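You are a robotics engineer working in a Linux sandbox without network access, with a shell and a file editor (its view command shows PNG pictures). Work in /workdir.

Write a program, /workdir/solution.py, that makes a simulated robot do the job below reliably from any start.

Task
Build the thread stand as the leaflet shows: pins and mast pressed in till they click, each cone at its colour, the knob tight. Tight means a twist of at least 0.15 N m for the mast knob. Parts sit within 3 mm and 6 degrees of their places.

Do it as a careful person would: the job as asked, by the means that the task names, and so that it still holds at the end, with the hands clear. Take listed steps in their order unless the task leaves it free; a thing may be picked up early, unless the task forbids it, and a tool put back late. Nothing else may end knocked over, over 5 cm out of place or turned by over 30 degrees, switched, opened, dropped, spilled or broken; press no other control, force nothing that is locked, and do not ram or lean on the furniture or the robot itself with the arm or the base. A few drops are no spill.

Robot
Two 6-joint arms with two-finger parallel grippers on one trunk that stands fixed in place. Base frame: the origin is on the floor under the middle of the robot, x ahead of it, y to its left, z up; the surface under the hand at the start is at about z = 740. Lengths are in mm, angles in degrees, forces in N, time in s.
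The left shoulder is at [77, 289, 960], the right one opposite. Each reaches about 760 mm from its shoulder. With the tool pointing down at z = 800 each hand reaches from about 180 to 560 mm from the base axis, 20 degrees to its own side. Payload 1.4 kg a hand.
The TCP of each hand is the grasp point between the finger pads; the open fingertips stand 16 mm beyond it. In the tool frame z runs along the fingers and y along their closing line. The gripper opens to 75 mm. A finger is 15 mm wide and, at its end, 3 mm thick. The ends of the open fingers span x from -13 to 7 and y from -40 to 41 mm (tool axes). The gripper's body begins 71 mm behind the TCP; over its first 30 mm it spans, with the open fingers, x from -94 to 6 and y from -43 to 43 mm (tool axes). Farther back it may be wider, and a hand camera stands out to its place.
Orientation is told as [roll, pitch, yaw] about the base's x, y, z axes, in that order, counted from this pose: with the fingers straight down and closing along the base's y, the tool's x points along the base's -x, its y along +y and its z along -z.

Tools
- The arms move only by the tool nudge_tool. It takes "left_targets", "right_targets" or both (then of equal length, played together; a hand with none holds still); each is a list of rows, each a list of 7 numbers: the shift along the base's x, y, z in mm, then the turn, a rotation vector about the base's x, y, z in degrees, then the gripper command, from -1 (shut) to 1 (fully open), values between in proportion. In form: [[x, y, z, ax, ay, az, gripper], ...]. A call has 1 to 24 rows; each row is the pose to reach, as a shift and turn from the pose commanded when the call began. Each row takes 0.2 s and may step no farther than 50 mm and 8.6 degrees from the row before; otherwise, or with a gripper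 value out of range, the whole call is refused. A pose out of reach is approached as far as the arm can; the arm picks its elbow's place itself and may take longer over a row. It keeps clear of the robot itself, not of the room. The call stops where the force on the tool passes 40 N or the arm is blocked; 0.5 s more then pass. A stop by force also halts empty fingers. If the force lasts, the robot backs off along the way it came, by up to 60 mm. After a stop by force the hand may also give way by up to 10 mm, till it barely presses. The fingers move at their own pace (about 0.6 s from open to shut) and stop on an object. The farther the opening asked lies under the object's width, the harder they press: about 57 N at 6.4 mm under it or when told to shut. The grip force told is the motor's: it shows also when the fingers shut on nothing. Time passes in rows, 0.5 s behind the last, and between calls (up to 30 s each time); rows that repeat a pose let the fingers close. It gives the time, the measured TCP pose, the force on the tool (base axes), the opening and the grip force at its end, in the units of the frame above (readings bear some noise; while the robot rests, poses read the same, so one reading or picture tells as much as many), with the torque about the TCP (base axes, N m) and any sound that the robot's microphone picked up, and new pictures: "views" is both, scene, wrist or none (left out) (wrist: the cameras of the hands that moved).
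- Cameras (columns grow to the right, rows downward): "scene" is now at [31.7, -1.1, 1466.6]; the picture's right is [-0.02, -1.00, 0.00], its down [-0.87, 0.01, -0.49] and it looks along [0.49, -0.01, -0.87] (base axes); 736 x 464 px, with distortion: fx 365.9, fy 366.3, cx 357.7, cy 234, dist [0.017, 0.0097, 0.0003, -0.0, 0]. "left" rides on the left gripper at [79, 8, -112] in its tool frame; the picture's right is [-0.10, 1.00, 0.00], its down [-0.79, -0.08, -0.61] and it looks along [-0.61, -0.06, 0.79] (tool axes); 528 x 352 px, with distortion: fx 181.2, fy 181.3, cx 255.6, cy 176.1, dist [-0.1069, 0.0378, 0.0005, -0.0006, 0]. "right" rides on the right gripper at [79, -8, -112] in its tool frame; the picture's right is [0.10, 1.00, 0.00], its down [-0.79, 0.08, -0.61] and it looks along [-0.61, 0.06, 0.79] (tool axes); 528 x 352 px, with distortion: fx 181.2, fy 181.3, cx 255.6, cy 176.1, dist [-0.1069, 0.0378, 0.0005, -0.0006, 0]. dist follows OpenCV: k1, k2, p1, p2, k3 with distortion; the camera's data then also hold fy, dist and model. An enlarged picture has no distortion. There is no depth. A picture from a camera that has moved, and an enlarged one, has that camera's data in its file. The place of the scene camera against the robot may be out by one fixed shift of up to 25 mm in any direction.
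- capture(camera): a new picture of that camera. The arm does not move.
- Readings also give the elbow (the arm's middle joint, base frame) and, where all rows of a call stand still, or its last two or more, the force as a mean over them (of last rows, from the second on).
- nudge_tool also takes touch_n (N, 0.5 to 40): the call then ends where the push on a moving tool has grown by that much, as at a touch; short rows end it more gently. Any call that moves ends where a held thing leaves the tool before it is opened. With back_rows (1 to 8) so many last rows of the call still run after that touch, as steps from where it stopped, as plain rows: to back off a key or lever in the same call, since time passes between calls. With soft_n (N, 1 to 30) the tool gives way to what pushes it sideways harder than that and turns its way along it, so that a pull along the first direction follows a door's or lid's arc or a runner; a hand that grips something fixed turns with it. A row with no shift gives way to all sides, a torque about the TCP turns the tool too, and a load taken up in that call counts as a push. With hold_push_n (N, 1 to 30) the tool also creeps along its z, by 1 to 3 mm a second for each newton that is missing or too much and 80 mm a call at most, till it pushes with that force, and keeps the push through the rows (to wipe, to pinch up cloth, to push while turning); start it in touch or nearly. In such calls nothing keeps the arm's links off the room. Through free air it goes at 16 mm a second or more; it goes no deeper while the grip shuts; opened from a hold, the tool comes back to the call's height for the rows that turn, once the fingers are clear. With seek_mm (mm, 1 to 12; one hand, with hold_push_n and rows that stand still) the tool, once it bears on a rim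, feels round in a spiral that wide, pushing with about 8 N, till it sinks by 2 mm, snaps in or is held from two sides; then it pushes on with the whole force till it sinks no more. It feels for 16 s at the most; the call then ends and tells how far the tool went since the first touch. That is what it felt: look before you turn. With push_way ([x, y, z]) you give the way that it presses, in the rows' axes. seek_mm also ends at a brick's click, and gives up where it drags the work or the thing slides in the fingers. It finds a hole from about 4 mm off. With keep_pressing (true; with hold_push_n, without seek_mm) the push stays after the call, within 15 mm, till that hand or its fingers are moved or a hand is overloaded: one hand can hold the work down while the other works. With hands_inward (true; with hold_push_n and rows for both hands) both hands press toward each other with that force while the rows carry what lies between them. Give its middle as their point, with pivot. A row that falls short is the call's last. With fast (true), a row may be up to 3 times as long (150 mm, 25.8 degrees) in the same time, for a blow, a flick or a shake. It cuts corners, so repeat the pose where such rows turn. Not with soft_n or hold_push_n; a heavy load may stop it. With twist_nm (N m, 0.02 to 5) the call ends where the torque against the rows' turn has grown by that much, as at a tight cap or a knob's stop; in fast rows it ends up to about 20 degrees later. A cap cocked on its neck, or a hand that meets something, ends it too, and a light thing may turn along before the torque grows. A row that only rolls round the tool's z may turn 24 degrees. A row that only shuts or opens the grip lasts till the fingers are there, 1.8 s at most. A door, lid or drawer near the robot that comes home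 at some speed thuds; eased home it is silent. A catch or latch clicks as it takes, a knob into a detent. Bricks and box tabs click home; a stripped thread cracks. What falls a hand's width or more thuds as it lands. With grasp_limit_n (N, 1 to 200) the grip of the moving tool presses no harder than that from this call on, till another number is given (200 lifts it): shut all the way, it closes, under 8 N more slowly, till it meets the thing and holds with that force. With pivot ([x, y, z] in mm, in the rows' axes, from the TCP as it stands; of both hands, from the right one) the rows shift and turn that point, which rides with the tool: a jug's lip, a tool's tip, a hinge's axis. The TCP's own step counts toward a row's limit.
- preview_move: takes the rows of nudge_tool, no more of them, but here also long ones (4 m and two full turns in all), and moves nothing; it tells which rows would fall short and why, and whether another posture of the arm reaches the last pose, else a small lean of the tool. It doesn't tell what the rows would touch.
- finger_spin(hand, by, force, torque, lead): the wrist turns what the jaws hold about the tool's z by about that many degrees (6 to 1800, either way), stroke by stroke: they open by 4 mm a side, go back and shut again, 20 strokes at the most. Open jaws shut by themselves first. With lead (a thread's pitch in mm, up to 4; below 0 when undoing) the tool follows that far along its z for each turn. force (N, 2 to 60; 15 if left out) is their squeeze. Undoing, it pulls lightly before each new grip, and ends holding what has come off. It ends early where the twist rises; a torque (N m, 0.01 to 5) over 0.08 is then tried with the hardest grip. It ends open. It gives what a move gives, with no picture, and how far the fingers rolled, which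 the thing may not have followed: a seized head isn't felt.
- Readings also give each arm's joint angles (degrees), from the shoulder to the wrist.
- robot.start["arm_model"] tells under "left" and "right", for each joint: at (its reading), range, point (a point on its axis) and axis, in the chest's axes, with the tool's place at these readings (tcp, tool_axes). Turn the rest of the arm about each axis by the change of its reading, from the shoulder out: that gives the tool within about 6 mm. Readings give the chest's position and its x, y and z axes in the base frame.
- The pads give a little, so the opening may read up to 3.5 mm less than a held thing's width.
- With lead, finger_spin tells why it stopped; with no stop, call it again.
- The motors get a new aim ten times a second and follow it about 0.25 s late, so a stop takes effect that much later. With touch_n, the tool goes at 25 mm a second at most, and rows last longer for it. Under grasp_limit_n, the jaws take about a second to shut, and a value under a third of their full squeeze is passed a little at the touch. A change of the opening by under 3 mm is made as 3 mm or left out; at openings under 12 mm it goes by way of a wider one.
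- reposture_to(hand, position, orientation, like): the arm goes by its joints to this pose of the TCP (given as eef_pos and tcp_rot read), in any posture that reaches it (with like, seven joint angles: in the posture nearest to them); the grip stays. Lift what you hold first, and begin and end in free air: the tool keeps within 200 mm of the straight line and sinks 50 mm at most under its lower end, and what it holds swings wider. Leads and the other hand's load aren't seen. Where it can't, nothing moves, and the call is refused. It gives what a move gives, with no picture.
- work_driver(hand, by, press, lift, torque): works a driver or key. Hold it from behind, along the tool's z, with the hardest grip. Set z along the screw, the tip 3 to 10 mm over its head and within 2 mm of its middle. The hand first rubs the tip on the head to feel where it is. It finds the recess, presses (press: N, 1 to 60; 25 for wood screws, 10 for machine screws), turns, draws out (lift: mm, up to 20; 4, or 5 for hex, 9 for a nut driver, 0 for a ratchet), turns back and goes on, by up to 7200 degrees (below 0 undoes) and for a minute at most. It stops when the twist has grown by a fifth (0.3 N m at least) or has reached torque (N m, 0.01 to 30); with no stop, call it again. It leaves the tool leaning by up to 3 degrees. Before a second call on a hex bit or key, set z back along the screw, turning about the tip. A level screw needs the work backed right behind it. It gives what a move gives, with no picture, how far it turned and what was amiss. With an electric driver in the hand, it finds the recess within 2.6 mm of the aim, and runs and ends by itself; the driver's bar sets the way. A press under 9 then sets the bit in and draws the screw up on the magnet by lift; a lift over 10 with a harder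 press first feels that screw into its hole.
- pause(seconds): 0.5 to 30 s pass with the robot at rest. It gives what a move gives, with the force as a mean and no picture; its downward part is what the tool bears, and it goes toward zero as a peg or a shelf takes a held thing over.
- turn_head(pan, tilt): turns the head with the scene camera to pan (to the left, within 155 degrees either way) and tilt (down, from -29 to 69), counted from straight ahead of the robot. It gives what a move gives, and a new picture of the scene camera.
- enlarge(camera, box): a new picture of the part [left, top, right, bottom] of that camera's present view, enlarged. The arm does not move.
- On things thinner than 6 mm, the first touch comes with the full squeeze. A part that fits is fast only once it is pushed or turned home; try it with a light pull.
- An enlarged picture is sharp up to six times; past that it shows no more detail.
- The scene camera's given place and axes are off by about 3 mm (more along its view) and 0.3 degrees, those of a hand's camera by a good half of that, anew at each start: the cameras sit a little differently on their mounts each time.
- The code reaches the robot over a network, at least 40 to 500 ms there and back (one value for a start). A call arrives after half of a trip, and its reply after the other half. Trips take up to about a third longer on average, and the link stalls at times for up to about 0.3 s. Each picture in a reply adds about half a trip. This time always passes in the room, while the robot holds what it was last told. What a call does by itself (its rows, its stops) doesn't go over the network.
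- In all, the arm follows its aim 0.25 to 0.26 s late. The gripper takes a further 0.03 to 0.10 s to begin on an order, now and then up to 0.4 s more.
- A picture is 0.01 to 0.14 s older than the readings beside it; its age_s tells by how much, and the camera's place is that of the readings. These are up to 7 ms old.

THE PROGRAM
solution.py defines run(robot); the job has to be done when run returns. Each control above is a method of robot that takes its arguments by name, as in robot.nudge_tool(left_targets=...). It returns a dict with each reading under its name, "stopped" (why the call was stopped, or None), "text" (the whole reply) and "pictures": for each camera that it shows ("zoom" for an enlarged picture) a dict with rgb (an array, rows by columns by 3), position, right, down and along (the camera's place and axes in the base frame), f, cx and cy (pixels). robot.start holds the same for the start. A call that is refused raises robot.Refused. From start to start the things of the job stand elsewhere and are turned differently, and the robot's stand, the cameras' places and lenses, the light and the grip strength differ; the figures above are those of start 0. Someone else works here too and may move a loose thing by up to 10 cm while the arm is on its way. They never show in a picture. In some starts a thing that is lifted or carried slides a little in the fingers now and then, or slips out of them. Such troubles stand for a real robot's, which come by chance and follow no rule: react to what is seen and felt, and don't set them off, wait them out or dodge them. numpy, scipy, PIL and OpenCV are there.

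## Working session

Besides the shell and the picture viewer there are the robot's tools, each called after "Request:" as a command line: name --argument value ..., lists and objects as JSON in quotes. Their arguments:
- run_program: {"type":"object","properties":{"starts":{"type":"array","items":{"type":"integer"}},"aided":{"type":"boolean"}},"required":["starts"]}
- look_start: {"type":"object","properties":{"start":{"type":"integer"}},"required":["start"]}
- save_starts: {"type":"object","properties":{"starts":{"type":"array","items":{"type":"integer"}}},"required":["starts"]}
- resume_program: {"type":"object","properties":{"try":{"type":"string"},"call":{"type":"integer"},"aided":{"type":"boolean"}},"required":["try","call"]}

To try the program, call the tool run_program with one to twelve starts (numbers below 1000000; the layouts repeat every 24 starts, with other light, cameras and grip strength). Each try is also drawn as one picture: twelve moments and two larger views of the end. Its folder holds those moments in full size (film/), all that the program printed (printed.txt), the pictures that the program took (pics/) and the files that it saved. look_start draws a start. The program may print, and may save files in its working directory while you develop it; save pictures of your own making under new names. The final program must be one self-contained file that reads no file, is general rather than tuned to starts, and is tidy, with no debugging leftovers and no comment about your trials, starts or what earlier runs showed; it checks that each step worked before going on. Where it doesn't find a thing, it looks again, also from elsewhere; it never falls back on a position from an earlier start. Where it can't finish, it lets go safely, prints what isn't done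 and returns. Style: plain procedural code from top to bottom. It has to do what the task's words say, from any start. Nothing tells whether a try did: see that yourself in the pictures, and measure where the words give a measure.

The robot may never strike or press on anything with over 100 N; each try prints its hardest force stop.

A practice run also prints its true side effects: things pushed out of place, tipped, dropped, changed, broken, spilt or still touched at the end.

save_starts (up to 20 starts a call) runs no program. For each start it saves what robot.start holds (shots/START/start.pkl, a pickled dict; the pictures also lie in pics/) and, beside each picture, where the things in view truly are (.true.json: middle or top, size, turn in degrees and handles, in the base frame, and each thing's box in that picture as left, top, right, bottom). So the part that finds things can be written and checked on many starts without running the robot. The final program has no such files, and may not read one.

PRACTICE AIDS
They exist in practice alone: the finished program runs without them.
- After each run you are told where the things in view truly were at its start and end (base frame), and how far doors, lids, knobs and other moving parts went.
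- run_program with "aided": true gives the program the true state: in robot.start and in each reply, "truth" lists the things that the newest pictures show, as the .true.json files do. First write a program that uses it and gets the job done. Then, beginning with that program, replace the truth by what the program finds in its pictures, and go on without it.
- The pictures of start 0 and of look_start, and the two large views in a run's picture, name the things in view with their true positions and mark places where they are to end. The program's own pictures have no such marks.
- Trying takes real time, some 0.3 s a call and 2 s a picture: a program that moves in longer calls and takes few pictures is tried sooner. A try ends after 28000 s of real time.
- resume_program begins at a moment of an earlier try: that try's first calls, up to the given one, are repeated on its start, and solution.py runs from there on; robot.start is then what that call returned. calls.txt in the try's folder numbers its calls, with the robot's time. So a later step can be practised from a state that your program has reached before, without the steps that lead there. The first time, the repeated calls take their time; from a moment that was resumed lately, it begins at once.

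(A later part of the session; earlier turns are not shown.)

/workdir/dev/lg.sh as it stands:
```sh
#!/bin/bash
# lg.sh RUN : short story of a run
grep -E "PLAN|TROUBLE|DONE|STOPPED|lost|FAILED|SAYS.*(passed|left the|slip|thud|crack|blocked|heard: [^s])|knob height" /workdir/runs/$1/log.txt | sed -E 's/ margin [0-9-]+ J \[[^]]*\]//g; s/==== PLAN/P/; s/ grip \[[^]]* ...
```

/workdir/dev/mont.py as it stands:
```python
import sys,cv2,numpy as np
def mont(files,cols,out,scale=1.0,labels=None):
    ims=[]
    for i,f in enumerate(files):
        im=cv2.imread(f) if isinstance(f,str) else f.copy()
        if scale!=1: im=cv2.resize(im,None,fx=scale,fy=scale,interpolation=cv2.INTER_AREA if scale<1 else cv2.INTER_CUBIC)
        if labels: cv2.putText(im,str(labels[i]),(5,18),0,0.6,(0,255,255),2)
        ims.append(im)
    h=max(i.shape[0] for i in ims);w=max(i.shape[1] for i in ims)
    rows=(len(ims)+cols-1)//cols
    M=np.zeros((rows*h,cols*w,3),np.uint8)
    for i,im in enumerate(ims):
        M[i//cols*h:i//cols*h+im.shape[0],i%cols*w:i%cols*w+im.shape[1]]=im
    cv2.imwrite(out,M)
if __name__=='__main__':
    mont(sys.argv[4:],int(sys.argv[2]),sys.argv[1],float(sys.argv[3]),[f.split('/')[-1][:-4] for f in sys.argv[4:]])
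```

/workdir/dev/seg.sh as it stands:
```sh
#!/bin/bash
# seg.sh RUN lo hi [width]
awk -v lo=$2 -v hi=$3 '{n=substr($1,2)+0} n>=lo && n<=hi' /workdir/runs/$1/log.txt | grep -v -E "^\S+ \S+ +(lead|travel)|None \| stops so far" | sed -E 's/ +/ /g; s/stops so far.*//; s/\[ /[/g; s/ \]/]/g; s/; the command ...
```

```bash
cd /workdir/dev; grep -E "^\[(59[0-6]) " ../runs/033_start133/log.txt | cut -c1-260; grep -c "FELL SHORT" ../runs/03[013]_start*/log.txt | grep -v ":0"; grep -h -B3 "FELL SHORT" ../runs/033_start130/log.txt | cut -c1-220
```

```text
[590 888s] shut right at [ 260.7 -254.8  862.6] miss [-0.6 -0.7 -0.1 -0.1 -0.5 -0.3] F [-0.8, 1.0, -0.7] T [-0.04, -0.01, 0.03] w 9.2 g 60.7
[592 890s] travel right 1070 40 0.56 23
[593 890s]   SAYS nudge_tool None | right hand out of reach, approached as far as the arm can: row 5 (row 5: joint 4 at its end (1 is at the shoulder); short by 28.0 mm and 5.0 degrees)
[593 892s] say FELL SHORT [ 206.8  321.6 -119.2   -6.6   18.5    0.8]
[593 892s] travel right 1070 40 0.45 21
[594 892s]   SAYS nudge_tool None | right hand out of reach, approached as far as the arm can: row 1 (row 1: joint 4 at its end (1 is at the shoulder); short by 23.0 mm and 1.0 degrees)
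[594 893s] say FELL SHORT [ 207.5  320.7 -120.8   -6.6   18.7    0.4]
[594 893s] travel right 1070 40 0.95 21
[595 893s]   SAYS nudge_tool None | right hand out of reach, approached as far as the arm can: row 1 (row 1: joint 4 at its end (1 is at the shoulder); short by 22.0 mm and 1.0 degrees)
[595 894s] say FELL SHORT [ 207.6  320.7 -120.9   -6.6   18.7    0.4]
[595 894s] say TROUBLE the right hand does not get to its place
[595 894s] say putting back [-190.  -310.5  -16.3]
[595 894s] travel right 885 0 2.0 4
../runs/033_start130/log.txt:1
../runs/033_start133/log.txt:7
[588 906s] locate FAILED
[589 906s] say dip [-25.6   4.4 -18.7] read [-25.6   4.4 -18.7] tilt 12.1 [5.3, 2.5, 15.9]
[590 908s] travel left 885 0 0.74 3
[591 909s] say FELL SHORT [20.5 -6.5 26.3 -3.9 -7.3  1.5]
```

```bash
cd /workdir/dev; ./seg.sh 033_start133 790 990 200 | grep -v -E "locate|say head"; cat ../runs/033_start133/printed.txt | tail -5
```

```text
[793 1170s] say inspect bar 1.17 0.99 [0.6 0.1 0. 0.1 0.1 -0.9] True
[793 1170s] say DONE bar [0.6 0.1 0.]
[795 1170s] say inspect knob 0.95 0.7 [0.3 0.3 -0. 0. -0. 0.] False
[795 1170s] ==== PLAN knob 9.53 from [-123. -229. -18.] up to [0. 0. 162.] last grip [-1.7 6.3 20.7] tilt 22 margin 48 J [61. 58. 66. 33. 85. -14.] > tilt 23 margin 58 J [30. 31. 71. 61. 74. -44.] cpu
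[799 1181s] take knob [0.4 -0.6 0.2 -0.2 -1.5 -0.] 0.66 ev 1.0 w 39.1
[801 1184s] settle 2 [-0.3 0.1 0.] 1.36 [0.3 0.2 -0.1]
[807 1193s] settle 5 [-0.8 0.8 0.] -1.19 [0.4 0.2 0.2]
[808 1195s] shut miss [0.6 -0.8 1.3 -0.4 -0.2 -0.2] F [-1.3, -0.1, -0.2] w 23.8 g 17.0
[814 1201s] held knob [-1.7 -0.1 -0.3 0.9 -0.1 -0.4] 0.75 ev 1.0 w 23.8
[814 1201s] say offer 0 0
[818 1207s] settle 2 [0.5 0.1 0.] 0.94 [-0. -0.9 0.]
[819 1209s] say dipped [1.2 -0.3 0.6] [-4.1, 1.9, 7.9]
[821 1209s] held knob [-0.2 -0. 0.3 -0.1 -0.1 0.] 0.7 ev 1.0 w 23.8
[821 1209s] say dip [1.6 0.4 -1.2] read [1.2 -0.3 0.6] tilt 1.25 [-4.1, 1.9, 7.9]
[822 1212s] say PULL [-1.5 -0.1 8.3] [-1.3, 0.0, -1.0] False
[827 1214s] held knob [-0.2 -0. 0.2 0. 0. -0.] 0.77 ev 0.99 w 23.8
[827 1214s] say offer 0 0
[833 1222s] settle 4 [-0.4 0.4 0.] -0.7 [-0.3 -0.3 0.2]
[834 1224s] say dipped [0.8 -1.3 1.4] [-3.2, 1.4, 7.8]
[836 1224s] held knob [-0.2 -0. 0.3 -0.1 0.1 -0.1] 0.78 ev 1.0 w 23.8
[836 1224s] say dip [0.5 -0.6 -1.] read [0.8 -1.3 1.4] tilt 1.09 [-3.2, 1.4, 7.8]
[837 1227s] say PULL [-1.5 1.4 9.] [-3.2, 1.7, -1.3] False
[842 1230s] held knob [-0.2 -0. 0.2 -0. -0.1 0.] 0.77 ev 0.99 w 23.8
[842 1230s] say offer 1.5 0
[848 1238s] settle 4 [-0.3 0.7 0.] -0.3 [-0.2 -0.4 0.]
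[849 1239s] say dipped [0.7 -0.6 3.9] [0.3, 0.0, 9.1]
[851 1239s] held knob [-0.2 0.1 0.2 -0.4 -1.3 0.2] 0.75 ev 1.0 w 23.8
[851 1239s] say dip [0.8 0.5 2.5] read [0.7 -0.6 3.9] tilt 0.45 [0.3, 0.0, 9.1]
[852 1242s] say PULL [-1.3 1.3 8.8] [-1.1, 1.0, -0.9] False
[857 1245s] held knob [-0.3 0.2 0.4 -0.6 -1.8 0.2] 0.78 ev 0.99 w 23.8
[857 1245s] say offer -1.5 0
[866 1257s] settle 7 [0.8 -0.7 0.] 1.85 [-0.3 -0.8 -0.1]
[867 1258s] say dipped [0.6 -0.1 0.7] [-3.3, 2.2, 6.2]
[869 1258s] held knob [-0. 0. 0.1 -0.1 -0.1 0.] 0.76 ev 1.0 w 23.8
[869 1258s] say dip [0.9 -0. -1.] read [0.6 -0.1 0.7] tilt 1.23 [-3.3, 2.2, 6.2]
[870 1261s] say PULL [-1.1 -0.3 9.1] [-2.7, 1.4, -1.5] False
[875 1264s] held knob [-0.1 0. 0.1 -0.2 -0.1 0.1] 0.79 ev 1.0 w 23.8
[875 1264s] say offer 0 1.3
[882 1273s] settle 5 [0.1 -0.4 0.] -0.13 [-0.2 -0. -0.]
[883 1275s] say dipped [1.1 0.1 1.2] [-1.6, 1.4, 5.9]
[885 1275s] held knob [0. 0. -0.1 -0. -0. 0.] 0.78 ev 1.0 w 23.8
[885 1275s] say dip [0.2 -0.3 -0.9] read [1.1 0.1 1.2] tilt 0.57 [-1.6, 1.4, 5.9]
[886 1278s] say PULL [-0.4 -0.1 9.7] [-2.8, 2.3, -2.2] False
[891 1280s] held knob [-0.1 0.1 0. -0.1 -0.1 0.1] 0.79 ev 1.0 w 23.8
[891 1280s] say offer 0 -1.3
[897 1288s] settle 4 [0.1 -0.3 0.] -0.08 [-0.3 -0.1 -0.]
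[898 1290s] say dipped [-0.2 0.5 1.2] [-0.9, 0.8, 0.2]
[900 1290s] held knob [-0. -0. 0. 0. -0. -0.] 0.78 ev 1.0 w 23.8
[900 1290s] say dip [-0. 0.7 -0.4] read [-0.2 0.5 1.2] tilt 0.61 [-0.9, 0.8, 0.2]
[901 1293s] say PULL [0.8 -0.4 12.7] [-2.5, 2.7, -2.0] False
[906 1296s] held knob [0.1 0. -0.2 -0. -0.1 0.] 0.78 ev 1.0 w 23.8
[906 1296s] say offer 2.8 0
[910 1301s] settle 2 [-0.5 0.1 0.] -0.17 [0.1 -0. -0.]
[911 1303s] say dipped [-0.9 -0.1 0.3] [-3.2, 1.2, 3.7]
[913 1303s] held knob [-0.1 -0. 0.1 0.1 -0. -0.] 0.79 ev 1.0 w 23.8
[913 1303s] say dip [-0.8 0.6 -0.8] read [-0.9 -0.1 0.3] tilt 0.33 [-3.2, 1.2, 3.7]
[914 1306s] say PULL [1.9 -0.5 10.6] [-3.0, 1.1, -1.2] False
[919 1308s] held knob [-0.1 0. 0.1 0. 0. -0.] 0.79 ev 1.0 w 23.8
[919 1308s] say offer -2.8 0
[929 1321s] settle 8 [0.5 -0.7 0.] 1.32 [-0.3 -0.3 -0.1]
[930 1323s] say dipped [1.3 -1.3 0.7] [-3.7, 2.2, 4.8]
[932 1323s] held knob [-0.1 -0. 0.2 0. 0.1 0.] 0.78 ev 1.0 w 23.8
[932 1323s] say dip [1.5 -0.9 -0.9] read [1.3 -1.3 0.7] tilt 0.95 [-3.7, 2.2, 4.8]
[933 1326s] say PULL [-0.7 0.6 9.6] [-2.5, 0.9, -1.3] False
[934 1327s] say TROUBLE the knob does not go into its place
[934 1327s] say putting back [-122.3 -229.8 -17.8]
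[938 1332s] held knob [-0.1 -0. 0.1 -0. -0.1 0.] 0.79 ev 0.99 w 23.8
[938 1332s] say offer 0 0
[940 1335s] settle 0 [1.1 -0.4 0.] 1.49 [0. -0.4 -0.2]
[941 1336s] lowered miss [-0.6 0.7 -1.2 0.1 0.7 0.1] F [-3.4, 3.5, 5.3] w 23.8 g 16.8
[947 1349s] say inspect knob 1.02 0.68 [-0.9 2. -0. 0. 0. 0.] False
[947 1349s] ==== PLAN knob 10.03 from [-123. -228. -18.] up to [0. 0. 162.] last grip [-2.2 -8.4 18.7] tilt 38 margin 50 J [14. 20. 143. 2. 60. -52.] > tilt 38 margin 41 J [37. 40. 62. 53. 69. -28.] c
[951 1357s] take knob [-0.4 1.2 0.2 1. 1. 0.] 0.57 ev 0.52 w 39.1
[952 1359s] settle 1 [-1. 0. 0.] -0.12 [-0.1 -0. -0.2]
[954 1362s] settle 1 [-0.2 0.1 0.] -0.1 [-0. 0.1 -0.2]
[955 1364s] shut miss [0.3 -0.4 0.2 0. -0.1 0.2] F [0.2, 0.1, -0.3] w 23.8 g 17.9
[961 1371s] held knob [-0. 0. 0. -0.1 0.1 0.1] 0.73 ev 0.47 w 23.8
[961 1371s] say offer 0 0
[969 1381s] settle 6 [-0.3 -0.3 0.] 0.18 [0.4 -0.2 -0.2]
[970 1383s] say dipped [0.3 -0.3 0.4] [-2.8, -2.6, 9.8]
[972 1383s] held knob [-0.4 0.1 0.4 0. -0.1 -0.] 0.67 ev 0.43 w 23.8
[972 1383s] say dip [-1.8 0.2 -0.8] read [0.3 -0.3 0.4] tilt 0.81 [-2.8, -2.6, 9.8]
[973 1386s] say PULL [-2.5 -1.7 3.6] [-2.3, -0.7, -1.0] True
[975 1387s] None | heard: thud
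[976 1388s] None | heard: thud
[977 1390s] None | heard: thud
[978 1395s] None | hand out of reach, approached as far as the arm can: row 1 (row 1: joint 4 at its end (1 is at the shoulder); short by 12.0 mm and 3.0 degrees)
[980 1396s] say inspect knob -0.41 0.14 [0.7 -0.4 0. -0. -0. 0.] False
[980 1396s] found knob 0.0
[980 1396s] found knob 0.0
[980 1396s] say HUNT knob
[983 1403s] found knob 0.0
[985 1413s] say FELL SHORT [29. -3.8 -16.8 -0.9 -7.4 -0.7]
[986 1415s] say FELL SHORT [27.3 -4.1 -10.2 -0.4 -5.8 -0.3]
[987 1416s] say FELL SHORT [-51.5 6.4 22.4 0.5 12.2 -0.5]
[988 1422s] say STOPPED the hand does not get to its place ['knob', 'last check']
Stopped: the left hand does not get to its place. Not done: knob, last check.
```

```bash
cd /workdir/dev; grep -E "^\[(97[3-9]|98[0-9]) " ../runs/033_start133/log.txt | cut -c1-260; ls ../runs/033_start133/*.png ../runs/033_start133/film | head -30
```

```text
[973 1386s] say PULL [-2.5 -1.7  3.6] [-2.3, -0.7, -1.0] True
[975 1387s]   SAYS nudge_tool None | heard: thud
[976 1388s]   SAYS nudge_tool None | heard: thud
[976 1390s] travel right 885 0 2.0 22
[977 1390s]   SAYS nudge_tool None | heard: thud
[978 1395s]   SAYS nudge_tool None | right hand out of reach, approached as far as the arm can: row 1 (row 1: joint 4 at its end (1 is at the shoulder); short by 12.0 mm and 3.0 degrees)
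[980 1396s] say inspect knob -0.41 0.14 [ 0.7 -0.4  0.  -0.  -0.   0. ] False
[980 1396s] found knob 0.0
[980 1396s] found knob 0.0
[980 1396s] say HUNT knob
[980 1396s] travel right 1120 80 -2.21 18
[982 1403s] locate right  [-0.9 -0.3 -0.3  0.1 -0.1 -0.1] 0.98 230
[983 1403s] found knob 0.0
[983 1403s] travel right 930 60 1.07 18
[984 1409s] travel left 970 70 0.53 16
[985 1413s] say FELL SHORT [ 29.   -3.8 -16.8  -0.9  -7.4  -0.7]
[985 1413s] travel left 885 0 0.03 3
[986 1415s] say FELL SHORT [ 27.3  -4.1 -10.2  -0.4  -5.8  -0.3]
[986 1415s] travel left 1120 80 -1.38 3
[987 1416s] say FELL SHORT [-51.5   6.4  22.4   0.5  12.2  -0.5]
[987 1416s] travel left 930 0 2.0 18
[988 1422s] say STOPPED the left hand does not get to its place ['knob', 'last check']
../runs/033_start133/film.png

../runs/033_start133/film:
00_0s.png
01_55s.png
02_114s.png
03_162s.png
04_229s.png
05_320s.png
06_491s.png
07_682s.png
08_842s.png
09_991s.png
10_1221s.png
11_1422s.png
```

```bash
cd /workdir/dev; ./lg.sh 033_start134 220 | tail -24; ./seg.sh 033_start134 640 790 200 | grep -v -E "locate|say head"
```

```text
[579 1060s] DONE yellow [-0.3 1.3 -0. ]
[579 1060s] P green left 21.79 from [ 61. -79. 6.] LYING to [-122. 131. 6.] VIA tilt 18 > tilt 10
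[608 1127s] P green left 9.24 from [-130. 134. 6.] LYING to [-0. 52. 5.] last tilt 35 > tilt 60
[636 1180s] DONE green [-0.9 0.8 -0. ]
[641 1180s] DONE yellow [-0.4 1.4 -0. ]
[641 1180s] DONE green [-0.8 0.8 -0. ]
[641 1180s] DONE red [-0. 0.2 -0. ]
[641 1180s] DONE blue [-0.4 1. -0. ]
[643 1180s] P mast left 14.23 from [-189. -311. -18.] up to [ 0. 0. -12.] last tilt 53 > tilt 52
[687 1263s] DONE mast [-0.3 -0.1 0.1]
[692 1263s] DONE yellow [-0.4 1.4 -0. ]
[692 1263s] DONE green [-0.8 0.7 -0. ]
[692 1263s] DONE red [ 0. 0.3 -0. ]
[692 1263s] DONE blue [-0.4 1. -0. ]
[700 1284s] P bar left 10.69 from [-170. 86. -10.] up to [ 0. 0. 148.] last tilt 25 > tilt 25
[823 1452s] DONE bar [-0.9 -0.6 -0. ]
[825 1452s] P knob left 10.17 from [-236. -183. -18.] up to [ 0. 0. 162.] last tilt 23 > tilt 23
[828 1464s] locate FAILED
[944 1617s] TROUBLE the knob does not go into its place
[946 1622s] locate FAILED
[949 1625s] locate FAILED
[956 1638s] P knob right 11.58 from [-236. -183. -15.] up to [ 0. 0. 162.] last tilt 44 > tilt 45
[1003 1716s] DONE knob [1.1 0. 0. ]
[1004 1716s] STOPPED the guide bar is not in its place ['knob', 'last check']
[640 1180s] say inspect red 1.01 0.84 [-0. 0.2 -0. 0. 0.3 -0.] False
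[641 1180s] say inspect blue 0.99 0.85 [-0.4 1. -0. -0. 0. 0.] False
[641 1180s] say DONE yellow [-0.4 1.4 -0.]
[641 1180s] say DONE green [-0.8 0.8 -0.]
[641 1180s] say DONE red [-0. 0.2 -0.]
[641 1180s] say DONE blue [-0.4 1. -0.]
[643 1180s] say inspect mast 0.74 0.86 [0. 0. 0.1 -0.1 0. -0.] False
[643 1180s] ==== PLAN mast 14.23 from [-189. -311. -18.] up to [0. 0. -12.] last grip [-3.1 0. 137.2] tilt 53 margin 24 J [75. 56. 51. 54. 138. 69.] > tilt 52 margin 145 J [30. 17. 118. -5. 112. 21.] 
[647 1196s] take mast [-1.8 1. 0.4 0.3 1.2 -1.2] 0.88 ev 0.82 w 27.9
[655 1210s] settle 8 [-0.2 0.9 0.] -1.35 [0.3 0.5 -0.2]
[659 1218s] settle 3 [0.2 -0.5 0.] 0.58 [0. 0.3 -0.2]
[660 1220s] shut miss [-0.1 0.4 0.6 -0. -0.3 0.2] F [0.6, 1.0, 0.1] w 13.2 g 60.1
[666 1229s] held mast [-1.3 0. 1. 0.1 -0.8 0.2] 0.79 ev 0.93 w 13.2
[666 1229s] say groups [0.0, np.float32(0.39), 0.79]
[666 1229s] say offer 0 0
[673 1242s] settle 5 [-0.1 -0.5 0.] 0.07 [0.1 -0.3 0.]
[674 1244s] say dipped [0. -0.9 1.6] [-2.7, 1.0, 4.7]
[677 1245s] say dip [-3.3 0.8 8.3] read [-2.1 1.4 8.1] tilt 0.27 [0.3, 0.5, 1.6]
[678 1248s] press 2 miss [1.8 -1.1 0.4 -0.2 -0.2 -0.] F [0.2, -0.8, 3.9] w 12.9 g 60.6
[679 1250s] press 8 miss [0.8 0.6 -1.1 -0.2 -0.3 0.1] F [-0.2, -0.1, 9.6] w 12.9 g 60.0
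[680 1251s] press 14 miss [-0.7 0.6 -3. -0. -0. -0.1] F [-1.8, 0.2, 11.8] w 12.9 g 59.5
[681 1251s] None | heard: snap
[681 1253s] press 20 miss [-1.6 0.3 -5.3 0.2 0.3 -0.1] F [1.8, -1.8, 15.7] w 13.2 g 60.3
[681 1253s] press 26 miss [-1.6 0.3 -5.3 0.2 0.3 -0.1] F [1.8, -1.8, 15.7] w 13.2 g 60.3
[682 1254s] press eased miss [1.5 -0.6 -0.6 -0.2 -0.8 0.1] F [0.8, -0.3, -3.2] w 13.2 g 60.2
[687 1263s] say inspect mast 0.88 0.87 [-0.3 -0.1 0.1 -0. 0.2 0.4] True
[687 1263s] say DONE mast [-0.3 -0.1 0.1]
[689 1263s] say inspect yellow 1.07 0.83 [-0.4 1.4 -0. 0. 0. -0.] False
[690 1263s] say inspect green 1.02 0.84 [-0.8 0.7 -0. 0. 0.3 0.] False
[691 1263s] say inspect red 1.01 0.85 [0. 0.3 -0. 0.1 0.3 -0.] False
[692 1263s] say inspect blue 1.0 0.86 [-0.4 1. -0. -0. 0. 0.] False
[692 1263s] say DONE yellow [-0.4 1.4 -0.]
[692 1263s] say DONE green [-0.8 0.7 -0.]
[692 1263s] say DONE red [0. 0.3 -0.]
[692 1263s] say DONE blue [-0.4 1. -0.]
[694 1263s] say inspect bar 0.64 0.86 [0.3 -0. -0. 0. 0. 0.] False
[694 1263s] found bar 0.64 [-170. 9. -10.] [0. -0. 1.]
[694 1263s] say HUNT bar
[697 1276s] found bar 1.02 [-170. 10. -10.] [-0. 0. 1.]
[698 1276s] found bar 0.86 [-170. 86. -10.] [0. 0. 1.]
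[700 1284s] ==== PLAN bar 10.69 from [-170. 86. -10.] up to [0. 0. 148.] last grip [-0. 36.9 12.9] tilt 25 margin 69 J [7. 17. 138. 20. 63. -81.] > tilt 25 margin 48 J [15. 37. 65. 69. 64. -72.] cpu 1
[704 1293s] take bar [-0.2 -2.1 3.2 0.1 -0.3 -0.1] 0.73 ev 0.51 w 32.1
[708 1300s] settle 4 [-0.3 -0.1 0.] 0.22 [0.7 0.6 0.2]
[711 1305s] settle 2 [-0.4 0.2 0.] -0.04 [0.7 0.9 0.1]
[712 1307s] shut miss [-1.1 -0. 0.1 -0.7 -0.9 -0.1] F [1.1, -0.1, -0.3] w 17.1 g 26.1
[718 1314s] held bar [-1.8 0.3 2.4 -0. 0.2 -0.2] 0.71 ev 0.67 w 17.1
[718 1314s] say offer 0 0
[725 1326s] settle 5 [-0.6 0.5 0.] 0.85 [0.3 0.4 0.2]
[726 1328s] say dipped [-0.6 1.5 -0.8] [-1.9, 0.7, 6.7]
[729 1330s] held bar [-1.7 -0.3 1. 0.1 -1.6 0.3] 0.63 ev 0.48 w 17.1
[729 1330s] say dip [-1.7 3.1 -1.3] read [-0.6 2.2 -0.1] tilt 3.71 [1.8, 2.3, 10.6]
[734 1335s] held bar [-1.1 -0.3 -0. 0.2 -1.2 0.1] 0.67 ev 0.61 w 17.1
[734 1335s] say offer 0 0
[743 1350s] settle 7 [1. -0.6 0.] 1.25 [-0. -0.9 -0.2]
[744 1352s] say dipped [1.2 0.8 -0.1] [-3.8, 2.2, 6.0]
[747 1354s] held bar [-1.2 0. 1.2 -0.1 -1.1 0.1] 0.63 ev 0.46 w 17.1
[747 1354s] say dip [1. 2.1 -1.1] read [1.3 1.3 0.4] tilt 3.55 [0.9, 3.3, 11.9]
[752 1358s] held bar [-0.6 0.1 0.3 0.1 -0.8 0.] 0.68 ev 0.59 w 17.1
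[752 1358s] say offer 1.5 0
[757 1367s] settle 3 [0.4 0.1 0.] -0.25 [-0.3 -0.4 -0.1]
[758 1369s] say dipped [0.7 0.6 0.3] [-3.6, 1.9, 4.8]
[761 1371s] held bar [-0.1 -0.1 0. -0.1 -0.3 -0.] 0.64 ev 0.55 w 17.1
[761 1371s] say dip [0.6 0. -1.4] read [0.9 1.3 0.5] tilt 1.19 [1.0, 2.7, 12.5]
[766 1376s] held bar [0.1 -0. -0.1 -0. -0.1 -0.] 0.69 ev 0.65 w 17.1
[766 1376s] say offer -1.5 0
[770 1384s] settle 2 [-0.7 0.2 0.] -1.1 [-0.2 -0.3 -0.1]
[771 1385s] say dipped [1.2 0.5 0.5] [-1.0, 2.7, 8.4]
[774 1387s] held bar [-0.8 -0. -1.2 -0.1 -2.4 0.] 0.68 ev 0.66 w 17.1
[774 1387s] say dip [0.1 0.1 -1.2] read [0.9 0.8 1.9] tilt 2.89 [0.4, 2.9, 9.1]
[779 1392s] held bar [-1.1 0. -0.9 -0.3 -2.4 0.2] 0.7 ev 0.5 w 17.1
[779 1392s] say offer 0 1.3
[785 1402s] settle 4 [0.9 0.4 0.] 0.9 [-0.2 -0.4 0.2]
[786 1404s] say dipped [1.4 0.8 0.3] [1.7, 1.4, 9.5]
[789 1406s] held bar [-1. -0. 1. -0.1 -1. -0.1] 0.65 ev 0.65 w 17.1
[789 1406s] say dip [1.6 1.4 -0.5] read [1.4 1.2 0.8] tilt 2.33 [-0.3, 1.3, 8.7]
```

```bash
cd /workdir/dev; ./seg.sh 033_start134 790 830 200 | grep -v -E "say head"; cd ../runs/033_start134; ls 069[3-9]* 070* 0718* 082[0-3]*; cd /workdir/dev; R=../runs/033_start134; python3 mont.py /tmp/m.png 3 0.6 $R/0694_inspect.jpg $R/0698_hunt.jpg $R/0704_take.jpg $R/0718_held.jpg $R/0718_heldH.jpg $R/0823_inspect.jpg
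```

```text
[792 1411s] locate [-0.2 0.1 0.2 -0. -0. 0.1] 0.98 153
[794 1411s] held bar [-0.3 0.1 -0.2 -0.4 -0.6 0.1] 0.68 ev 0.46 w 17.1
[794 1411s] say offer 0 -1.3
[796 1415s] locate [-0. -0.1 0.1 0.1 -0. -0.] 0.99 153
[798 1418s] settle 2 [-0.8 -0.2 0.] 0.88 [-0.6 -0.7 0.1]
[799 1420s] say dipped [0.8 0.7 0.8] [-2.6, 2.2, 8.7]
[801 1422s] locate WIDE [-0.1 1. 1. -0.2 -0. 0.2] 1.0 135
[802 1422s] held bar [-0.7 -0.3 -1.7 0.1 -4.6 0.1] 0.71 ev 0.49 w 17.1
[802 1422s] say dip [0.7 -0.1 0.3] read [1.1 0.5 3.6] tilt 5.34 [-1.4, 1.3, 9.0]
[805 1427s] locate [-0.4 0. -0. 0. 0.1 0.1] 0.98 154
[807 1427s] held bar [-1.8 -0.1 -2.6 -0. -6. -0.] 0.6 ev 0.43 w 17.1
[807 1427s] say replan [0.1 2.9 4.1 10.1 0.7 -0.1] [2.7]
[807 1427s] say offer 2.8 0
[809 1431s] locate [0. 0.2 0.3 0. -0.1 0.1] 1.0 155
[810 1433s] settle 1 [-0.4 -0.2 0.] 0.5 [-0.4 -0.8 -0.2]
[811 1435s] say dipped [1.1 -1.8 2.8] [-1.1, 0.5, 6.7]
[813 1436s] locate WIDE [-0.2 1.1 1.1 0. -0.1 0.2] 0.96 150
[814 1436s] held bar [0.7 -1.6 2.3 0.5 -2.2 1.5] 0.67 ev 0.54 w 17.1
[814 1436s] say dip [3.5 -2.2 10.3] read [2.2 -1. 8.9] tilt 2.33 [2.8, 1.3, 7.1]
[816 1439s] locate WIDE [-0.8 1.1 0.6 -0.1 -0.2 0.2] 0.93 150
[817 1439s] held bar [-1.4 0.3 -1.6 -0. -1.3 -0.3] 0.43 ev 0.33 w 17.4
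[817 1439s] say bar above its seat 1.56
[823 1452s] say inspect bar -0.46 0.16 [-0.9 -0.6 -0. 0. 0. -0.5] True
[823 1452s] found bar 0.0
[823 1452s] say DONE bar [-0.9 -0.6 -0.]
[825 1452s] say inspect knob 0.91 0.6 [0.3 0. 0. -0. -0.1 0.] False
[825 1452s] ==== PLAN knob 10.17 from [-236. -183. -18.] up to [0. 0. 162.] last grip [0. 6.5 20.7] tilt 23 margin 164 J [61. 35. 109. 15. 77. -26.] > tilt 23 margin 40 J [20. 37. 61. 67. 70. -51.] cp
[828 1464s] locate [0.8 0.2 -0.5 0.1 0.1 0.] 0.66 23
[828 1464s] locate WIDE [0.5 1. -0.5 0.6 -0.2 -0.1] 1.0 35
[828 1464s] locate FAILED
[829 1464s] take knob [-1.1 -2.3 2.6 -0.8 0.1 -0.] 0.68 ev 1.0 w 39.3
[830 1467s] settle 1 [-0.3 -0.9 0.] 0.07 [-0.5 0.2 0.4]
0694_inspect.jpg
0694_inspect.pkl
0694_survey.jpg
0694_survey.pkl
0698_hunt.jpg
0698_hunt.pkl
0700_survey.jpg
0700_survey.pkl
0704_take.jpg
0704_take.pkl
0718_held.jpg
0718_held.pkl
0718_heldH.jpg
0823_inspect.jpg
0823_inspect.pkl
0823_survey.jpg
0823_survey.pkl
```

```bash
cd /workdir/dev; cat src/60_parts.py
```

```text
# ---------------------------------------------------------------- finding the parts

# Hue, saturation and brightness, each from .. to, where the mat counts as a grey of .25.
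TINTS = {
    'yellow': ((38, 62, .68, 1, .15, 9), (42, 62, .45, 1, .15, 9), (56, 80, .33, 1, .7, 9)),
    'green': ((90, 150, .24, 1, .1, 9),), 'red': ((-18, 13, .4, 1, .12, 9),), 'blue': ((200, 240, .24, 1, .12, 9),),
    'knob': ((12, 33, .66, 1, .22, 9), (8, 24, .8, 1, .1, 9), (12, 38, .66, 1, .6, 9),
             (12, 33, .6, 1, .6, 9), (12, 29, .5, 1, .4, 9)),
    'bar': ((138, 195, .11, .5, .1, 9),), 'disc': ((-40, 320, 0, .17, .37, .72),),
    'holder': ((-40, 320, 0, .27, .31, 9),), 'pin': ((-40, 320, 0, .62, .08, .75),),
    'mast': ((-40, 320, 0, .62, .08, .75),), 'rack': ((26, 46, .3, .75, .16, 9),),
    'block': ((26, 46, .3, .75, .16, 9),), 'leaflet': ((-40, 320, 0, .22, .42, 9),),
    'mirror': ((-40, 320, 0, .62, .08, 9),),
}

# The ways in which a thing can rest, as turns from upright.
STANDING, HEADSTAND = (0, 0, 0), (180, 0, 0)
RESTS = {
    'pin': (STANDING, (0, 90, 0)), 'disc': (STANDING,), 'holder': (STANDING, (0, 98.2, 0), HEADSTAND),
    'cone': (STANDING, (0, 95.3, 0)), 'mast': (STANDING, (0, 90, 0), (69.28, 69.28, 69.28)), 'bar': (STANDING,),
    'knob': (STANDING, (0, 46.5, 0), (0, 90, 0), HEADSTAND), 'rack': (STANDING,), 'block': (STANDING,),
    'leaflet': ((0, 30, 0),),
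}
STEEL = ('pin', 'mast')
FIXTURES = ('leaflet', 'rack', 'block')
PROPS = (('disc', 'pedestal', 0), ('bar', 'trestle', -90), ('bar', 'trestle', 90))  # what lies under a part, and where
PEDESTAL, SOCKET = 8., 12.
PIN_TOP = DECK - SOCKET + height_of('pin')
FAIR = .42  # the least share of a thing's outline that lies on edges where it truly is
SURE = .68  # the least score of a sure find


def tint_of(thing):
    """Steel that lies may mirror a lamp."""
    lying = thing['kind'] in STEEL and thing['pose'] is not None and not is_upright(thing)
    return 'mirror' if lying else thing.get('colour', thing['kind'])


def on_mat(points, margin=0.):
    x, y, _ = np.moveaxis((points - S['base'][0]) @ S['base'][1], -1, 0)
    return (np.abs(x + 70.15) < 174.15 - margin) & (np.abs(y) < 374 - margin)


def ground(points, width=0.):
    """The height of what a thing of that half width would rest on at points: the base, the mat or the table."""
    x, y, _ = np.moveaxis((points - S['base'][0]) @ S['base'][1], -1, 0)
    on_deck = (np.abs(x + 9.5) < 45.5) & (np.abs(y) < 158)
    return np.where(on_deck, DECK, np.where(on_mat(points, -width), MAT, TABLE))


def fixture(kind):
    return next(thing for thing in S['fixed'] if thing['kind'] == kind)


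def resting_pose(kind, axes, spot):
    """The pose of a thing with its middle over a spot and its lowest point as high as that."""
    middle = axes[:, 2] * height_of(kind) / 2
    return spot - [middle[0], middle[1], (hull_points(kind) @ axes[2]).min()], axes


def is_upright(thing):
    return thing['pose'][1][2, 2] > .9


def sample(image, view, points):
    pixels = project(view, points).astype(np.float32).reshape(-1, points.shape[-2], 2)
    values = [cv2.remap(image, pixels[k:k + 30000], None, cv2.INTER_LINEAR) for k in range(0, len(pixels), 30000)]
    return np.concatenate(values).reshape(points.shape[:-1] + image.shape[2:])


def balance(view):
    """Takes the mat's colour as this camera's grey."""
    spots = np.array([on_base(x, y, MAT - DECK)[0] for x in range(-230, 100, 15) for y in range(-360, 361, 15)])
    spots = spots[in_view(view, spots)]
    spots = spots[~hidden(view, spots)]
    if len(spots) > 60:
        S['grey'][view['camera']] = np.median(sample(view['image'], view, spots), 0)


def tint_map(view, tint):
    if 'hsv' not in view:
        view['even'] = (view['image'] * .25 / S['grey'][view['camera']]).astype(np.float32)
        view['hsv'] = cv2.cvtColor(view['even'], cv2.COLOR_RGB2HSV)
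        view['hsv'][..., 0] = (view['hsv'][..., 0] + 40) % 360 - 40
    masks = [cv2.inRange(view['hsv'], np.float32(limits[::2]), np.float32(limits[1::2])) for limits in TINTS[tint]]
    return (np.max(masks, 0) > 0).astype(np.float32)


def silhouette(thing, eye, count):
    """Points round a thing as it shows from a place, the way out of it at each, and which lie on a cone's card."""
    points = hull_of(thing)
    ray = unit(middle_of(thing) - eye)
    local = (points - eye) @ swing(-UP, ray)
    flat = -1000 * local[:, :2] / local[:, 2:]
    ring = cv2.convexHull(flat.astype(np.float32), returnPoints=False).ravel()
    ring = np.r_[ring, ring[0]]
    way = np.r_[0, np.cumsum(np.linalg.norm(np.diff(flat[ring], axis=0), axis=1))]
    at = np.interp((np.arange(count) + .5) / count * way[-1], way, np.arange(len(ring)))
    start, end = points[ring[at.astype(int)]], points[ring[at.astype(int) + 1]]
    rim = start + (at % 1)[:, None] * (end - start)
    out = np.cross(end - start, ray)
    out *= (np.sign(((rim - middle_of(thing)) * out).sum(1)) / np.linalg.norm(out, axis=1))[:, None]
    heights = (rim - thing['pose'][0]) @ thing['pose'][1][:, 2]
    return rim, out, (thing['kind'] == 'cone') & ((heights < 3) | (heights > 76))


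def likeness(view, tinted, kind, rim, out, card, step):
    """How well each point of a silhouette fits: the thing's tint inside, and something else outside."""
    inner, outer = sample(tinted, view, rim - 1.3 * step * out), sample(tinted, view, rim + step * out)
    change = sample(view['even'], view, rim - step * out) - sample(view['even'], view, rim + step * out)
    edge = np.minimum(np.linalg.norm(change, axis=-1) / .12, 1)
    if kind in STEEL:
        return inner * edge
    return np.where(card, edge * (1 - outer) * inner.mean(-1, keepdims=True) ** .5,
                    inner * (.2 + .5 * edge + .3 * (1 - outer)))


def ends_agree(view, thing):
    """Whether the end that a cone or the knob shows looks as it should: that tells which way it stands."""
    eye = (view['pose'][0] - thing['pose'][0]) @ thing['pose'][1]
    top, height = eye[2] > 0, height_of(thing['kind'])

    def ring(image, z, radius):
        return sample(image, view, placed(ring_edge(z * UP, radius, 12), thing['pose'])[:, :3]).mean()

    if thing['kind'] not in ('cone', 'knob') or abs(unit(eye)[2]) < .25:
        return 1.
    if thing['kind'] == 'knob':
        return float(top == (ring(view['image'], height * top, 1) > .75 * ring(view['image'], height * top, 5.5)))
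    tinted = tint_map(view, tint_of(thing))
    if top:
        shares = ring(tinted, 75, 14), 1 - ring(tinted, height, 3)
    else:
        shares = 1 - ring(tinted, 0, 18), 1 - ring(tinted, 0, 7)
    return float(np.minimum(1.6 * np.array(shares), 1).mean())


def evidence(view, thing):
    """How well a view bears a thing's pose out, from 0 to 1; None where too little of it shows."""
    rim, out, card = silhouette(thing, view['pose'][0], 60)
    keep = in_view(view, rim, 3)
    keep[keep] = ~hidden(view, rim[keep] - 1.5 * out[keep], [thing])
    if keep.sum() < 16:
        return None
    step = max(1.2, 1.3 * length(middle_of(thing) - view['pose'][0]) / view['f'])
    tinted = tint_map(view, tint_of(thing))
    return float(likeness(view, tinted, thing['kind'], rim[keep], out[keep], card[keep], step).mean())


def fit_thing(thing, views, spread, reach, frame=None, plays=()):
    """Fits a thing's pose to views; plays are the covariances of the cameras' places, if these are not exact.

    The spread is that of its place and turn, in the room's axes or in a frame; reach is that of the search in mm.
    Returns the pose and the share of its outline that lies on edges.
    """
    kind, pose = thing['kind'], thing['pose']
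    (middle, axes), axis = frame or (middle_of(thing), EYE3), pose[1][:, 2]
    scale = min(length(middle_of(thing) - view['pose'][0]) / view['f'] for view in views)

    def outcome(x):
        angles = axes @ x[3:6]
        turned = turn(angles - (angles @ axis) * axis * is_round(kind))
        return middle + axes @ x[:3] + turned @ (pose[0] - middle), turned @ pose[1]

    def scenes(x):
        shifts = np.r_[x[6:], 0, 0, 0].reshape(-1, 3)
        return [(view, placed(edges, outcome(x)), shifted(view['pose'], shift))
                for view, edges, shift in zip(views, models, shifts)]

    prior = block_diag(np.diag(np.square(spread)), *plays)
    x, share = None, 0.
    for reaches in (np.geomspace(max(reach / scale, 2.5), 2.5, 5), (2.5, 1.5)):
        now = thing if x is None else dict(thing, pose=outcome(x))
        models = [outline(now, view['pose'][0], max(1.5, 2 * scale, size_of(kind) / 20)) for view in views]
        models = [edges[visible(view, placed(edges, now['pose']), [thing])] for view, edges in zip(views, models)]
        x, _, share, _ = fit_edges(scenes, prior, reaches, x)
    return outcome(x), share


def contrasts(view, points, across):
    """How plainly a view shows an edge at points, from 0 to 1; middling where it does not show them."""
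    inner, outer = sample(view['image'], view, points - across), sample(view['image'], view, points + across)
    contrast = np.linalg.norm(inner - outer, axis=-1) / (.04 + .1 * np.linalg.norm(inner + outer, axis=-1))
    shown = in_view(view, points) & (sample(view['blocked'], view, points) == 0)
    return np.where(shown, np.minimum(contrast, 1), .4)


def edge_scores(view, thing, slides):
    """How well a thing's outline lies on edges of a view, for each of many shifts."""
    edges = placed(outline(thing, view['pose'][0], max(2.5, size_of(thing['kind']) / 15)), thing['pose'])
    across = edge_normals(view, edges)[1] @ view['pose'][1][:, :2].T
    return contrasts(view, edges[:, :3] + slides[:, None], across).mean(1)


def foot_score(view, thing):
    """How plainly a view shows a pin or the mast to end at its foot and not above it, from 0 to 1."""
    rim, out, _ = silhouette(thing, view['pose'][0], 240)
    axis = thing['pose'][1][:, 2]
    foot = out @ axis < .75 * (out @ axis).min()
    if not in_view(view, rim[foot]).all() or thing['pose'][0][2] < ground(thing['pose'][0]):
        return 0.
    if hidden(view, rim[foot], [thing]).mean() > .5:
        return .85
    heights = np.r_[0, np.arange(5, 18, 1.5)]
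    steps = np.median(contrasts(view, rim[foot] + heights[:, None, None] * axis, out[foot]), 1)
    return min(2.5 * steps[0], 1.) * min(1.5 - steps[1:].max(), 1.)


def refit(thing, views, plays, starts, slides, spread, frame=None):
    """Fits a thing that may be well off its pose, from the best of some starts with all of the slides.

    Takes the fit on as its pose if enough of its outline lies on edges of the first view; returns that share.
    A pin or mast in a hand, whose frame is then given, has to show its foot, as its long sides fit anywhere.
    """
    before, hull = thing['pose'], hull_of(thing)

    def drawback(poses):
        moved = hull_points(thing['kind'])[::3] @ poses[1].T + poses[0][..., None, :] - hull[::3]
        moved = np.linalg.norm(moved, axis=-1).mean(-1)
        return .1 * np.tanh(moved / 5) + .003 * moved

    def credit(pose):
        return foot_score(views[0], dict(thing, pose=pose)) if frame and thing['kind'] in STEEL else 1.

    trials = []
    for start in starts:
        trial = dict(thing, pose=start)
        scores = sum(weight * edge_scores(view, trial, slides) for view, weight in zip(views, (.75, .25)))
        scores = scores * credit(start) - drawback(shifted(start, slides))
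        for _ in slides[:3]:
            best = slides[scores.argmax()]
            trials.append((scores.max(), shifted(start, best)))
            scores[np.linalg.norm(slides - best, axis=1) < 3.5] = -1
    fits = []
    for thing['pose'] in [before] + [pose for _, pose in sorted(trials, key=lambda entry: -entry[0])[:5]]:
        fits.append(fit_thing(thing, views, spread, 2.5, frame, plays))
    note('refit', fits, before, [credit(fit[0]) for fit in fits])  #DEV
    thing['pose'] = max(fits, key=lambda fit: fit[1] * credit(fit[0]) - drawback(fit[0]))[0]
    share = fit_thing(thing, views[:1], (.4, .4, .4, .2, .2, .2), 0, None, plays[:1])[1] * credit(thing['pose'])
    if share < FAIR:
        thing['pose'] = before
    return share


def resting_spread(thing, shift):
    turns = not (is_round(thing['kind']) and abs(thing['pose'][1][2, 2]) > .9)
    return np.array([shift, shift, .2, .3, .3, 60 * shift / size_of(thing['kind']) if turns else .1])


def uncovered(view, things):
    """Marks the pixels that show none of some things."""
    mask = np.ones(view['rgb'].shape[:2], np.float32)
    for thing in things:
        if thing['pose'] is not None and in_view(view, hull_of(thing), -200).all():
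            cv2.fillConvexPoly(mask, cv2.convexHull(project(view, hull_of(thing)).round().astype(np.int32)), 0)
    return mask


def resting_axes(kind, rest):
    """The ways in which a resting thing may be turned, in steps that shift its ends by a few mm."""
    if kind == 'leaflet':
        yaws = np.arange(-24, 25, 2.)
    elif kind in FIXTURES or (is_round(kind) and rest in (STANDING, HEADSTAND)):
        yaws = [0.]
    else:
        span = np.ptp(hull_points(kind) @ turn(rest).T, axis=0)[:2].max()
        yaws = np.arange(0, 180 if rest == STANDING else 360, min(480 / span, 15))
    return [S['base'][1] @ about_z(yaw) @ turn(rest) for yaw in yaws]


def sockets(kind):
    """Where the foot of a pin or of the mast can be while it stands: in its holder or in the base."""
    stand = fixture('rack' if kind == 'pin' else 'block')['pose']
    spots = [on_base(0, y, z)[0] for y in (PIN_HOLES if kind == 'pin' else (0,)) for z in (-SOCKET, 5 - SOCKET)]
    if stand is not None:
        spots += [stand[0] + y * stand[1][:, 1] for y in (np.arange(-75, 76) if kind == 'pin' else (0,))]
    return np.array(spots)


def is_propped(thing, spots):
    """At which spots a thing rests on little blocks: the discs and the bar do so where they are at first."""
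    if thing['kind'] not in ('disc', 'bar') or not thing['handled']:
        return on_mat(spots) * (thing['kind'] in ('disc', 'bar'))
    firsts = [t['first'][0] for t in S['parts'] if t['kind'] == thing['kind'] and t['first'] is not None]
    return (np.linalg.norm((spots[:, None] - np.reshape(firsts, (-1, 3)))[..., :2], axis=2) < 20).any(1)


def candidates(view, thing, rests, socketed=False):
    """The likeliest poses of a thing in a view, best first and well apart."""
    kind, eye = thing['kind'], view['pose'][0]
    pace = 7. if kind == 'leaflet' else 2.5
    free = uncovered(view, [known for known in standing_things([thing]) if known['kind'] in (*HOLDS, 'leaflet')])
    tinted = tint_map(view, tint_of(dict(thing, pose=(0, turn(rests[0]))))) * free
    blur = 1.2 * pace * view['f'] / length(S['base'][0] - eye)
    near = cv2.GaussianBlur(tinted, (0, 0), blur) + .2 * cv2.GaussianBlur(1 - free, (0, 0), blur)
    if kind in STEEL:
        detail = np.abs(view['even'] - cv2.GaussianBlur(view['even'], (0, 0), blur)).sum(2)
        near *= cv2.GaussianBlur(detail, (0, 0), blur) > .03
    x, y = np.meshgrid(np.arange(-340, 300, pace), np.arange(-560, 560, pace))
    grid = np.stack([x.ravel(), y.ravel(), 0 * x.ravel()], 1) @ S['base'][1].T + S['base'][0]
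    found = []
    for rest in rests:
        overhang = 0. if rest in (STANDING, HEADSTAND) else .8 * SHAPES[kind][0][3]
        grid[:, 2] = TABLE if kind == 'leaflet' else ground(grid, overhang) + PEDESTAL * is_propped(thing, grid)
        spots = grid[grid[:, 2] == MAT] if kind in ('rack', 'block') else grid
        if socketed:
            spots = sockets(kind)
        else:
            middle = middle_of(dict(kind=kind, pose=resting_pose(kind, turn(rest), np.zeros(3))))
            middles = (spots + middle * (1.6 if kind in STEEL else 1))[:, None]  # Steel mirrors the mat lower down.
            likely = novelty(thing, middles + ring_edge(0, 5, 6)[:, :3]).mean(1) > -.25 - (view is not S['overview'])
            spots = spots[likely & (sample(near, view, middles)[:, 0] > .25)]
        spots = spots[in_view(view, spots + [0, 0, 10])]
        cells = spots[:, 0] // 110 * 100 + spots[:, 1] // 110
        for cell in np.unique(cells):
            here = spots[cells == cell]
            for axes in [S['base'][1]] if socketed else resting_axes(kind, rest):
                rim, out, card = silhouette(dict(kind=kind, pose=resting_pose(kind, axes, here.mean(0))), eye, 36)
                rims = rim + (here - here.mean(0))[:, None]
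                shown = sample(free, view, rims - pace * out)
                fits = likeness(view, tinted, kind, rims, out, card, .8 * pace) + novelty(thing, rims - .6 * pace * out)
                scores = (fits * shown).sum(1) / (.7 * shown + .3).sum(1)
                for _ in range(3 if kind == 'pin' else 1):
                    best = scores.argmax()
                    found.append((scores[best], rest, resting_pose(kind, axes, here[best])))
                    scores[np.linalg.norm(here - here[best], axis=1) < 20] = 0
    chosen = []
    for score, rest, pose in sorted(found, key=lambda entry: -entry[0]):
        if score > .3 and not any(rest == r and length(pose[0] - p[0]) < 15 for r, p in chosen):
            chosen.append((rest, pose))
    return [pose for _, pose in chosen[:6]]


def perches(view, thing):
    """The likeliest poses of a cone that hangs askew on one of the pins."""
    poses = []
    for y, yaw, tilt, depth in itertools.product(PIN_HOLES, range(0, 360, 20), (15, 27, 39), (20, 30, 42)):
        axes = about_z(yaw) @ turn([0, tilt, 0])
        poses.append((on_base(0, y, PIN_TOP - DECK)[0] - axes @ [-tilt / 3, 0, depth], axes))
    return sorted(poses, key=lambda pose: -(evidence(view, dict(thing, pose=pose)) or 0))[:3]


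def tumbles(view, thing):
    """The likeliest poses of a round thing that shows about where its pose has it, but leans on something."""
    kind, (eye, across) = thing['kind'], view['pose']
    ray, trials = middle_of(thing) - eye, []
    slides = np.array(list(itertools.product(np.linspace(-.25, .25, 7) * size_of(kind), repeat=2))) @ across[:, :2].T
    for yaw, tilt in itertools.product(range(0, 360, 15), range(12, {'disc': 91, 'cone': 120}.get(kind, 180), 13)):
        trial = dict(thing, pose=resting_pose(kind, about_z(yaw) @ turn([0, tilt, 0]), np.zeros(3)))
        middle, lowest = middle_of(trial), min(hull_of(trial), key=lambda point: point[2])
        spots = [eye + ray * (level + middle[2] - eye[2]) / ray[2] - middle for level in (DECK, MAT, TABLE)]
        trial['pose'] = shifted(trial['pose'], next(spot for spot in spots if ground(spot + lowest) > spot[2] - 1))
        scores = edge_scores(view, trial, slides)
        trial['pose'] = shifted(trial['pose'], slides[scores.argmax()])
        trials.append((scores.max() + (evidence(view, trial) or 0) + .3 * ends_agree(view, trial), trial['pose']))
    return [pose for _, pose in sorted(trials, key=lambda entry: -entry[0])[:4]]


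def novelty(thing, points):
    """What speaks for a handled thing being at each of some points: the overview has to show a change there."""
    if not thing['handled']:
        return np.zeros(points.shape[:-1])
    view = S['overview']
    return sample(view['news'], view, points) * in_view(view, points)


def score_fit(view, thing, spread, reach):
    """Fits a thing to a view; returns how sure the find is, from 0 to about 1, and the share that lies on edges."""
    thing['pose'], share = fit_thing(thing, [view], spread, reach)
    seen = evidence(view, thing) or 0
    if seen and thing['kind'] not in STEEL:
        seen = max(seen, share - .25)
    elif seen and not is_upright(thing):
        seen = (seen + share) / 2
    rim, out, _ = silhouette(thing, S['overview']['pose'][0], 36)
    news = novelty(thing, rim - 1.5 * out) * ~hidden(S['overview'], rim - 1.5 * out, [thing, fixture('leaflet')])
    return seen + .4 * (share - .8) - .4 * (1 - ends_agree(view, thing)) + news.mean(), share


def fit_ends(view, thing):
    """A lying pin or mast fits its long sides anywhere along them and either way round, so its ends have to decide.

    Returns how plainly they show.
    """
    kind, middle, axis = thing['kind'], middle_of(thing), thing['pose'][1][:, 2]
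    (_, low, high, *_), fits = SHAPES[kind][1], []
    spot = np.r_[middle[:2], hull_of(thing)[:, 2].min()]
    slides = np.arange(-24, 24, .5)[:, None] * axis
    for way, rest in itertools.product((axis, -axis), RESTS[kind][1:]):
        thing['pose'] = resting_pose(kind, about_z(heading(way)) @ turn(rest), spot)
        thing['pose'] = fit_thing(thing, [view], resting_spread(thing, 2.), 4.)[0]
        edges = outline(thing, view['pose'][0], 1.)
        ends = placed(edges[(edges[:, 2] < low + .1) | (edges[:, 2] > high - .1)], thing['pose'])
        across = .6 * edge_normals(view, ends)[1] @ view['pose'][1][:, :2].T
        scores = contrasts(view, ends[:, :3] + slides[:, None], across).mean(1)
        thing['pose'] = shifted(thing['pose'], slides[scores.argmax()])
        thing['pose'], share = fit_thing(thing, [view], resting_spread(thing, 1.), 1.)
        fits.append((scores.max(), share, thing['pose']))
        note('ends', scores.max(), share, middle_of(thing) - S['base'][0], way, rest)  #DEV
    plainness, _, thing['pose'] = max(fits, key=lambda fit: fit[0] + fit[1])
    return plainness


def search(view, thing, rests, socketed=False):
    """Looks for a thing all over a view; returns how sure the find is, and its pose.

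    A part that fits badly as it would rest on a level may lean on the edge of something,
    and one that has been dropped may lean any way.
    """
    kind, finds = thing['kind'], [(0., 0., None)]
    for thing['pose'] in candidates(view, thing, rests, socketed):
        fixed = kind in FIXTURES or (kind in STEEL and is_upright(thing))
        play = 8. if kind == 'leaflet' else .6 if socketed else 3.
        score, share = score_fit(view, thing, resting_spread(thing, play), 1.4 * play + 1)
        if tint_of(thing) == 'mirror' and score > .3:
            ends = fit_ends(view, thing)
            score, share = score_fit(view, thing, resting_spread(thing, 1.), 1.)
            score += min(ends, .5) - .35
        finds.append((score, share, thing['pose']))
        note('candidate', thing, [(score, thing['pose'])], share)  #DEV
        if not fixed and tint_of(thing) != 'mirror' and .3 < score and share < .55:
            level = thing['pose']
            for step in ((0, 0, 0, 0, 0, 0), *(np.r_[0, 0, 4, way * np.cross(UP, level[1][:, 2])] for way in (-7, 7))):
                thing['pose'] = displaced(level, np.array(step, float))
                score, share = score_fit(view, thing, (3, 3, 3, 6, 6, 6), 6.)
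                finds.append((score - .08, share, thing['pose']))
    score, share, thing['pose'] = max(finds, key=lambda entry: entry[0])
    if thing['handled'] and kind in ('disc', 'holder', 'cone', 'knob') and (score < SURE or share < .65):
        odd = tumbles(view, thing) if score > .2 else []
        for thing['pose'] in odd + (perches(view, thing) if kind == 'cone' else []):
            score, share = [score_fit(view, thing, (5, 5, 3, 8, 8, 8), size_of(kind) * k) for k in (.24, .14, .06)][-1]
            finds.append((score - .08, share, thing['pose']))
            note('odd', score, share, middle_of(thing) - S['base'][0], thing['pose'][1][:, 2])  #DEV
    score, _, pose = max(finds, key=lambda entry: entry[0])
    return (score, pose) if score > .5 else (0., None)
```

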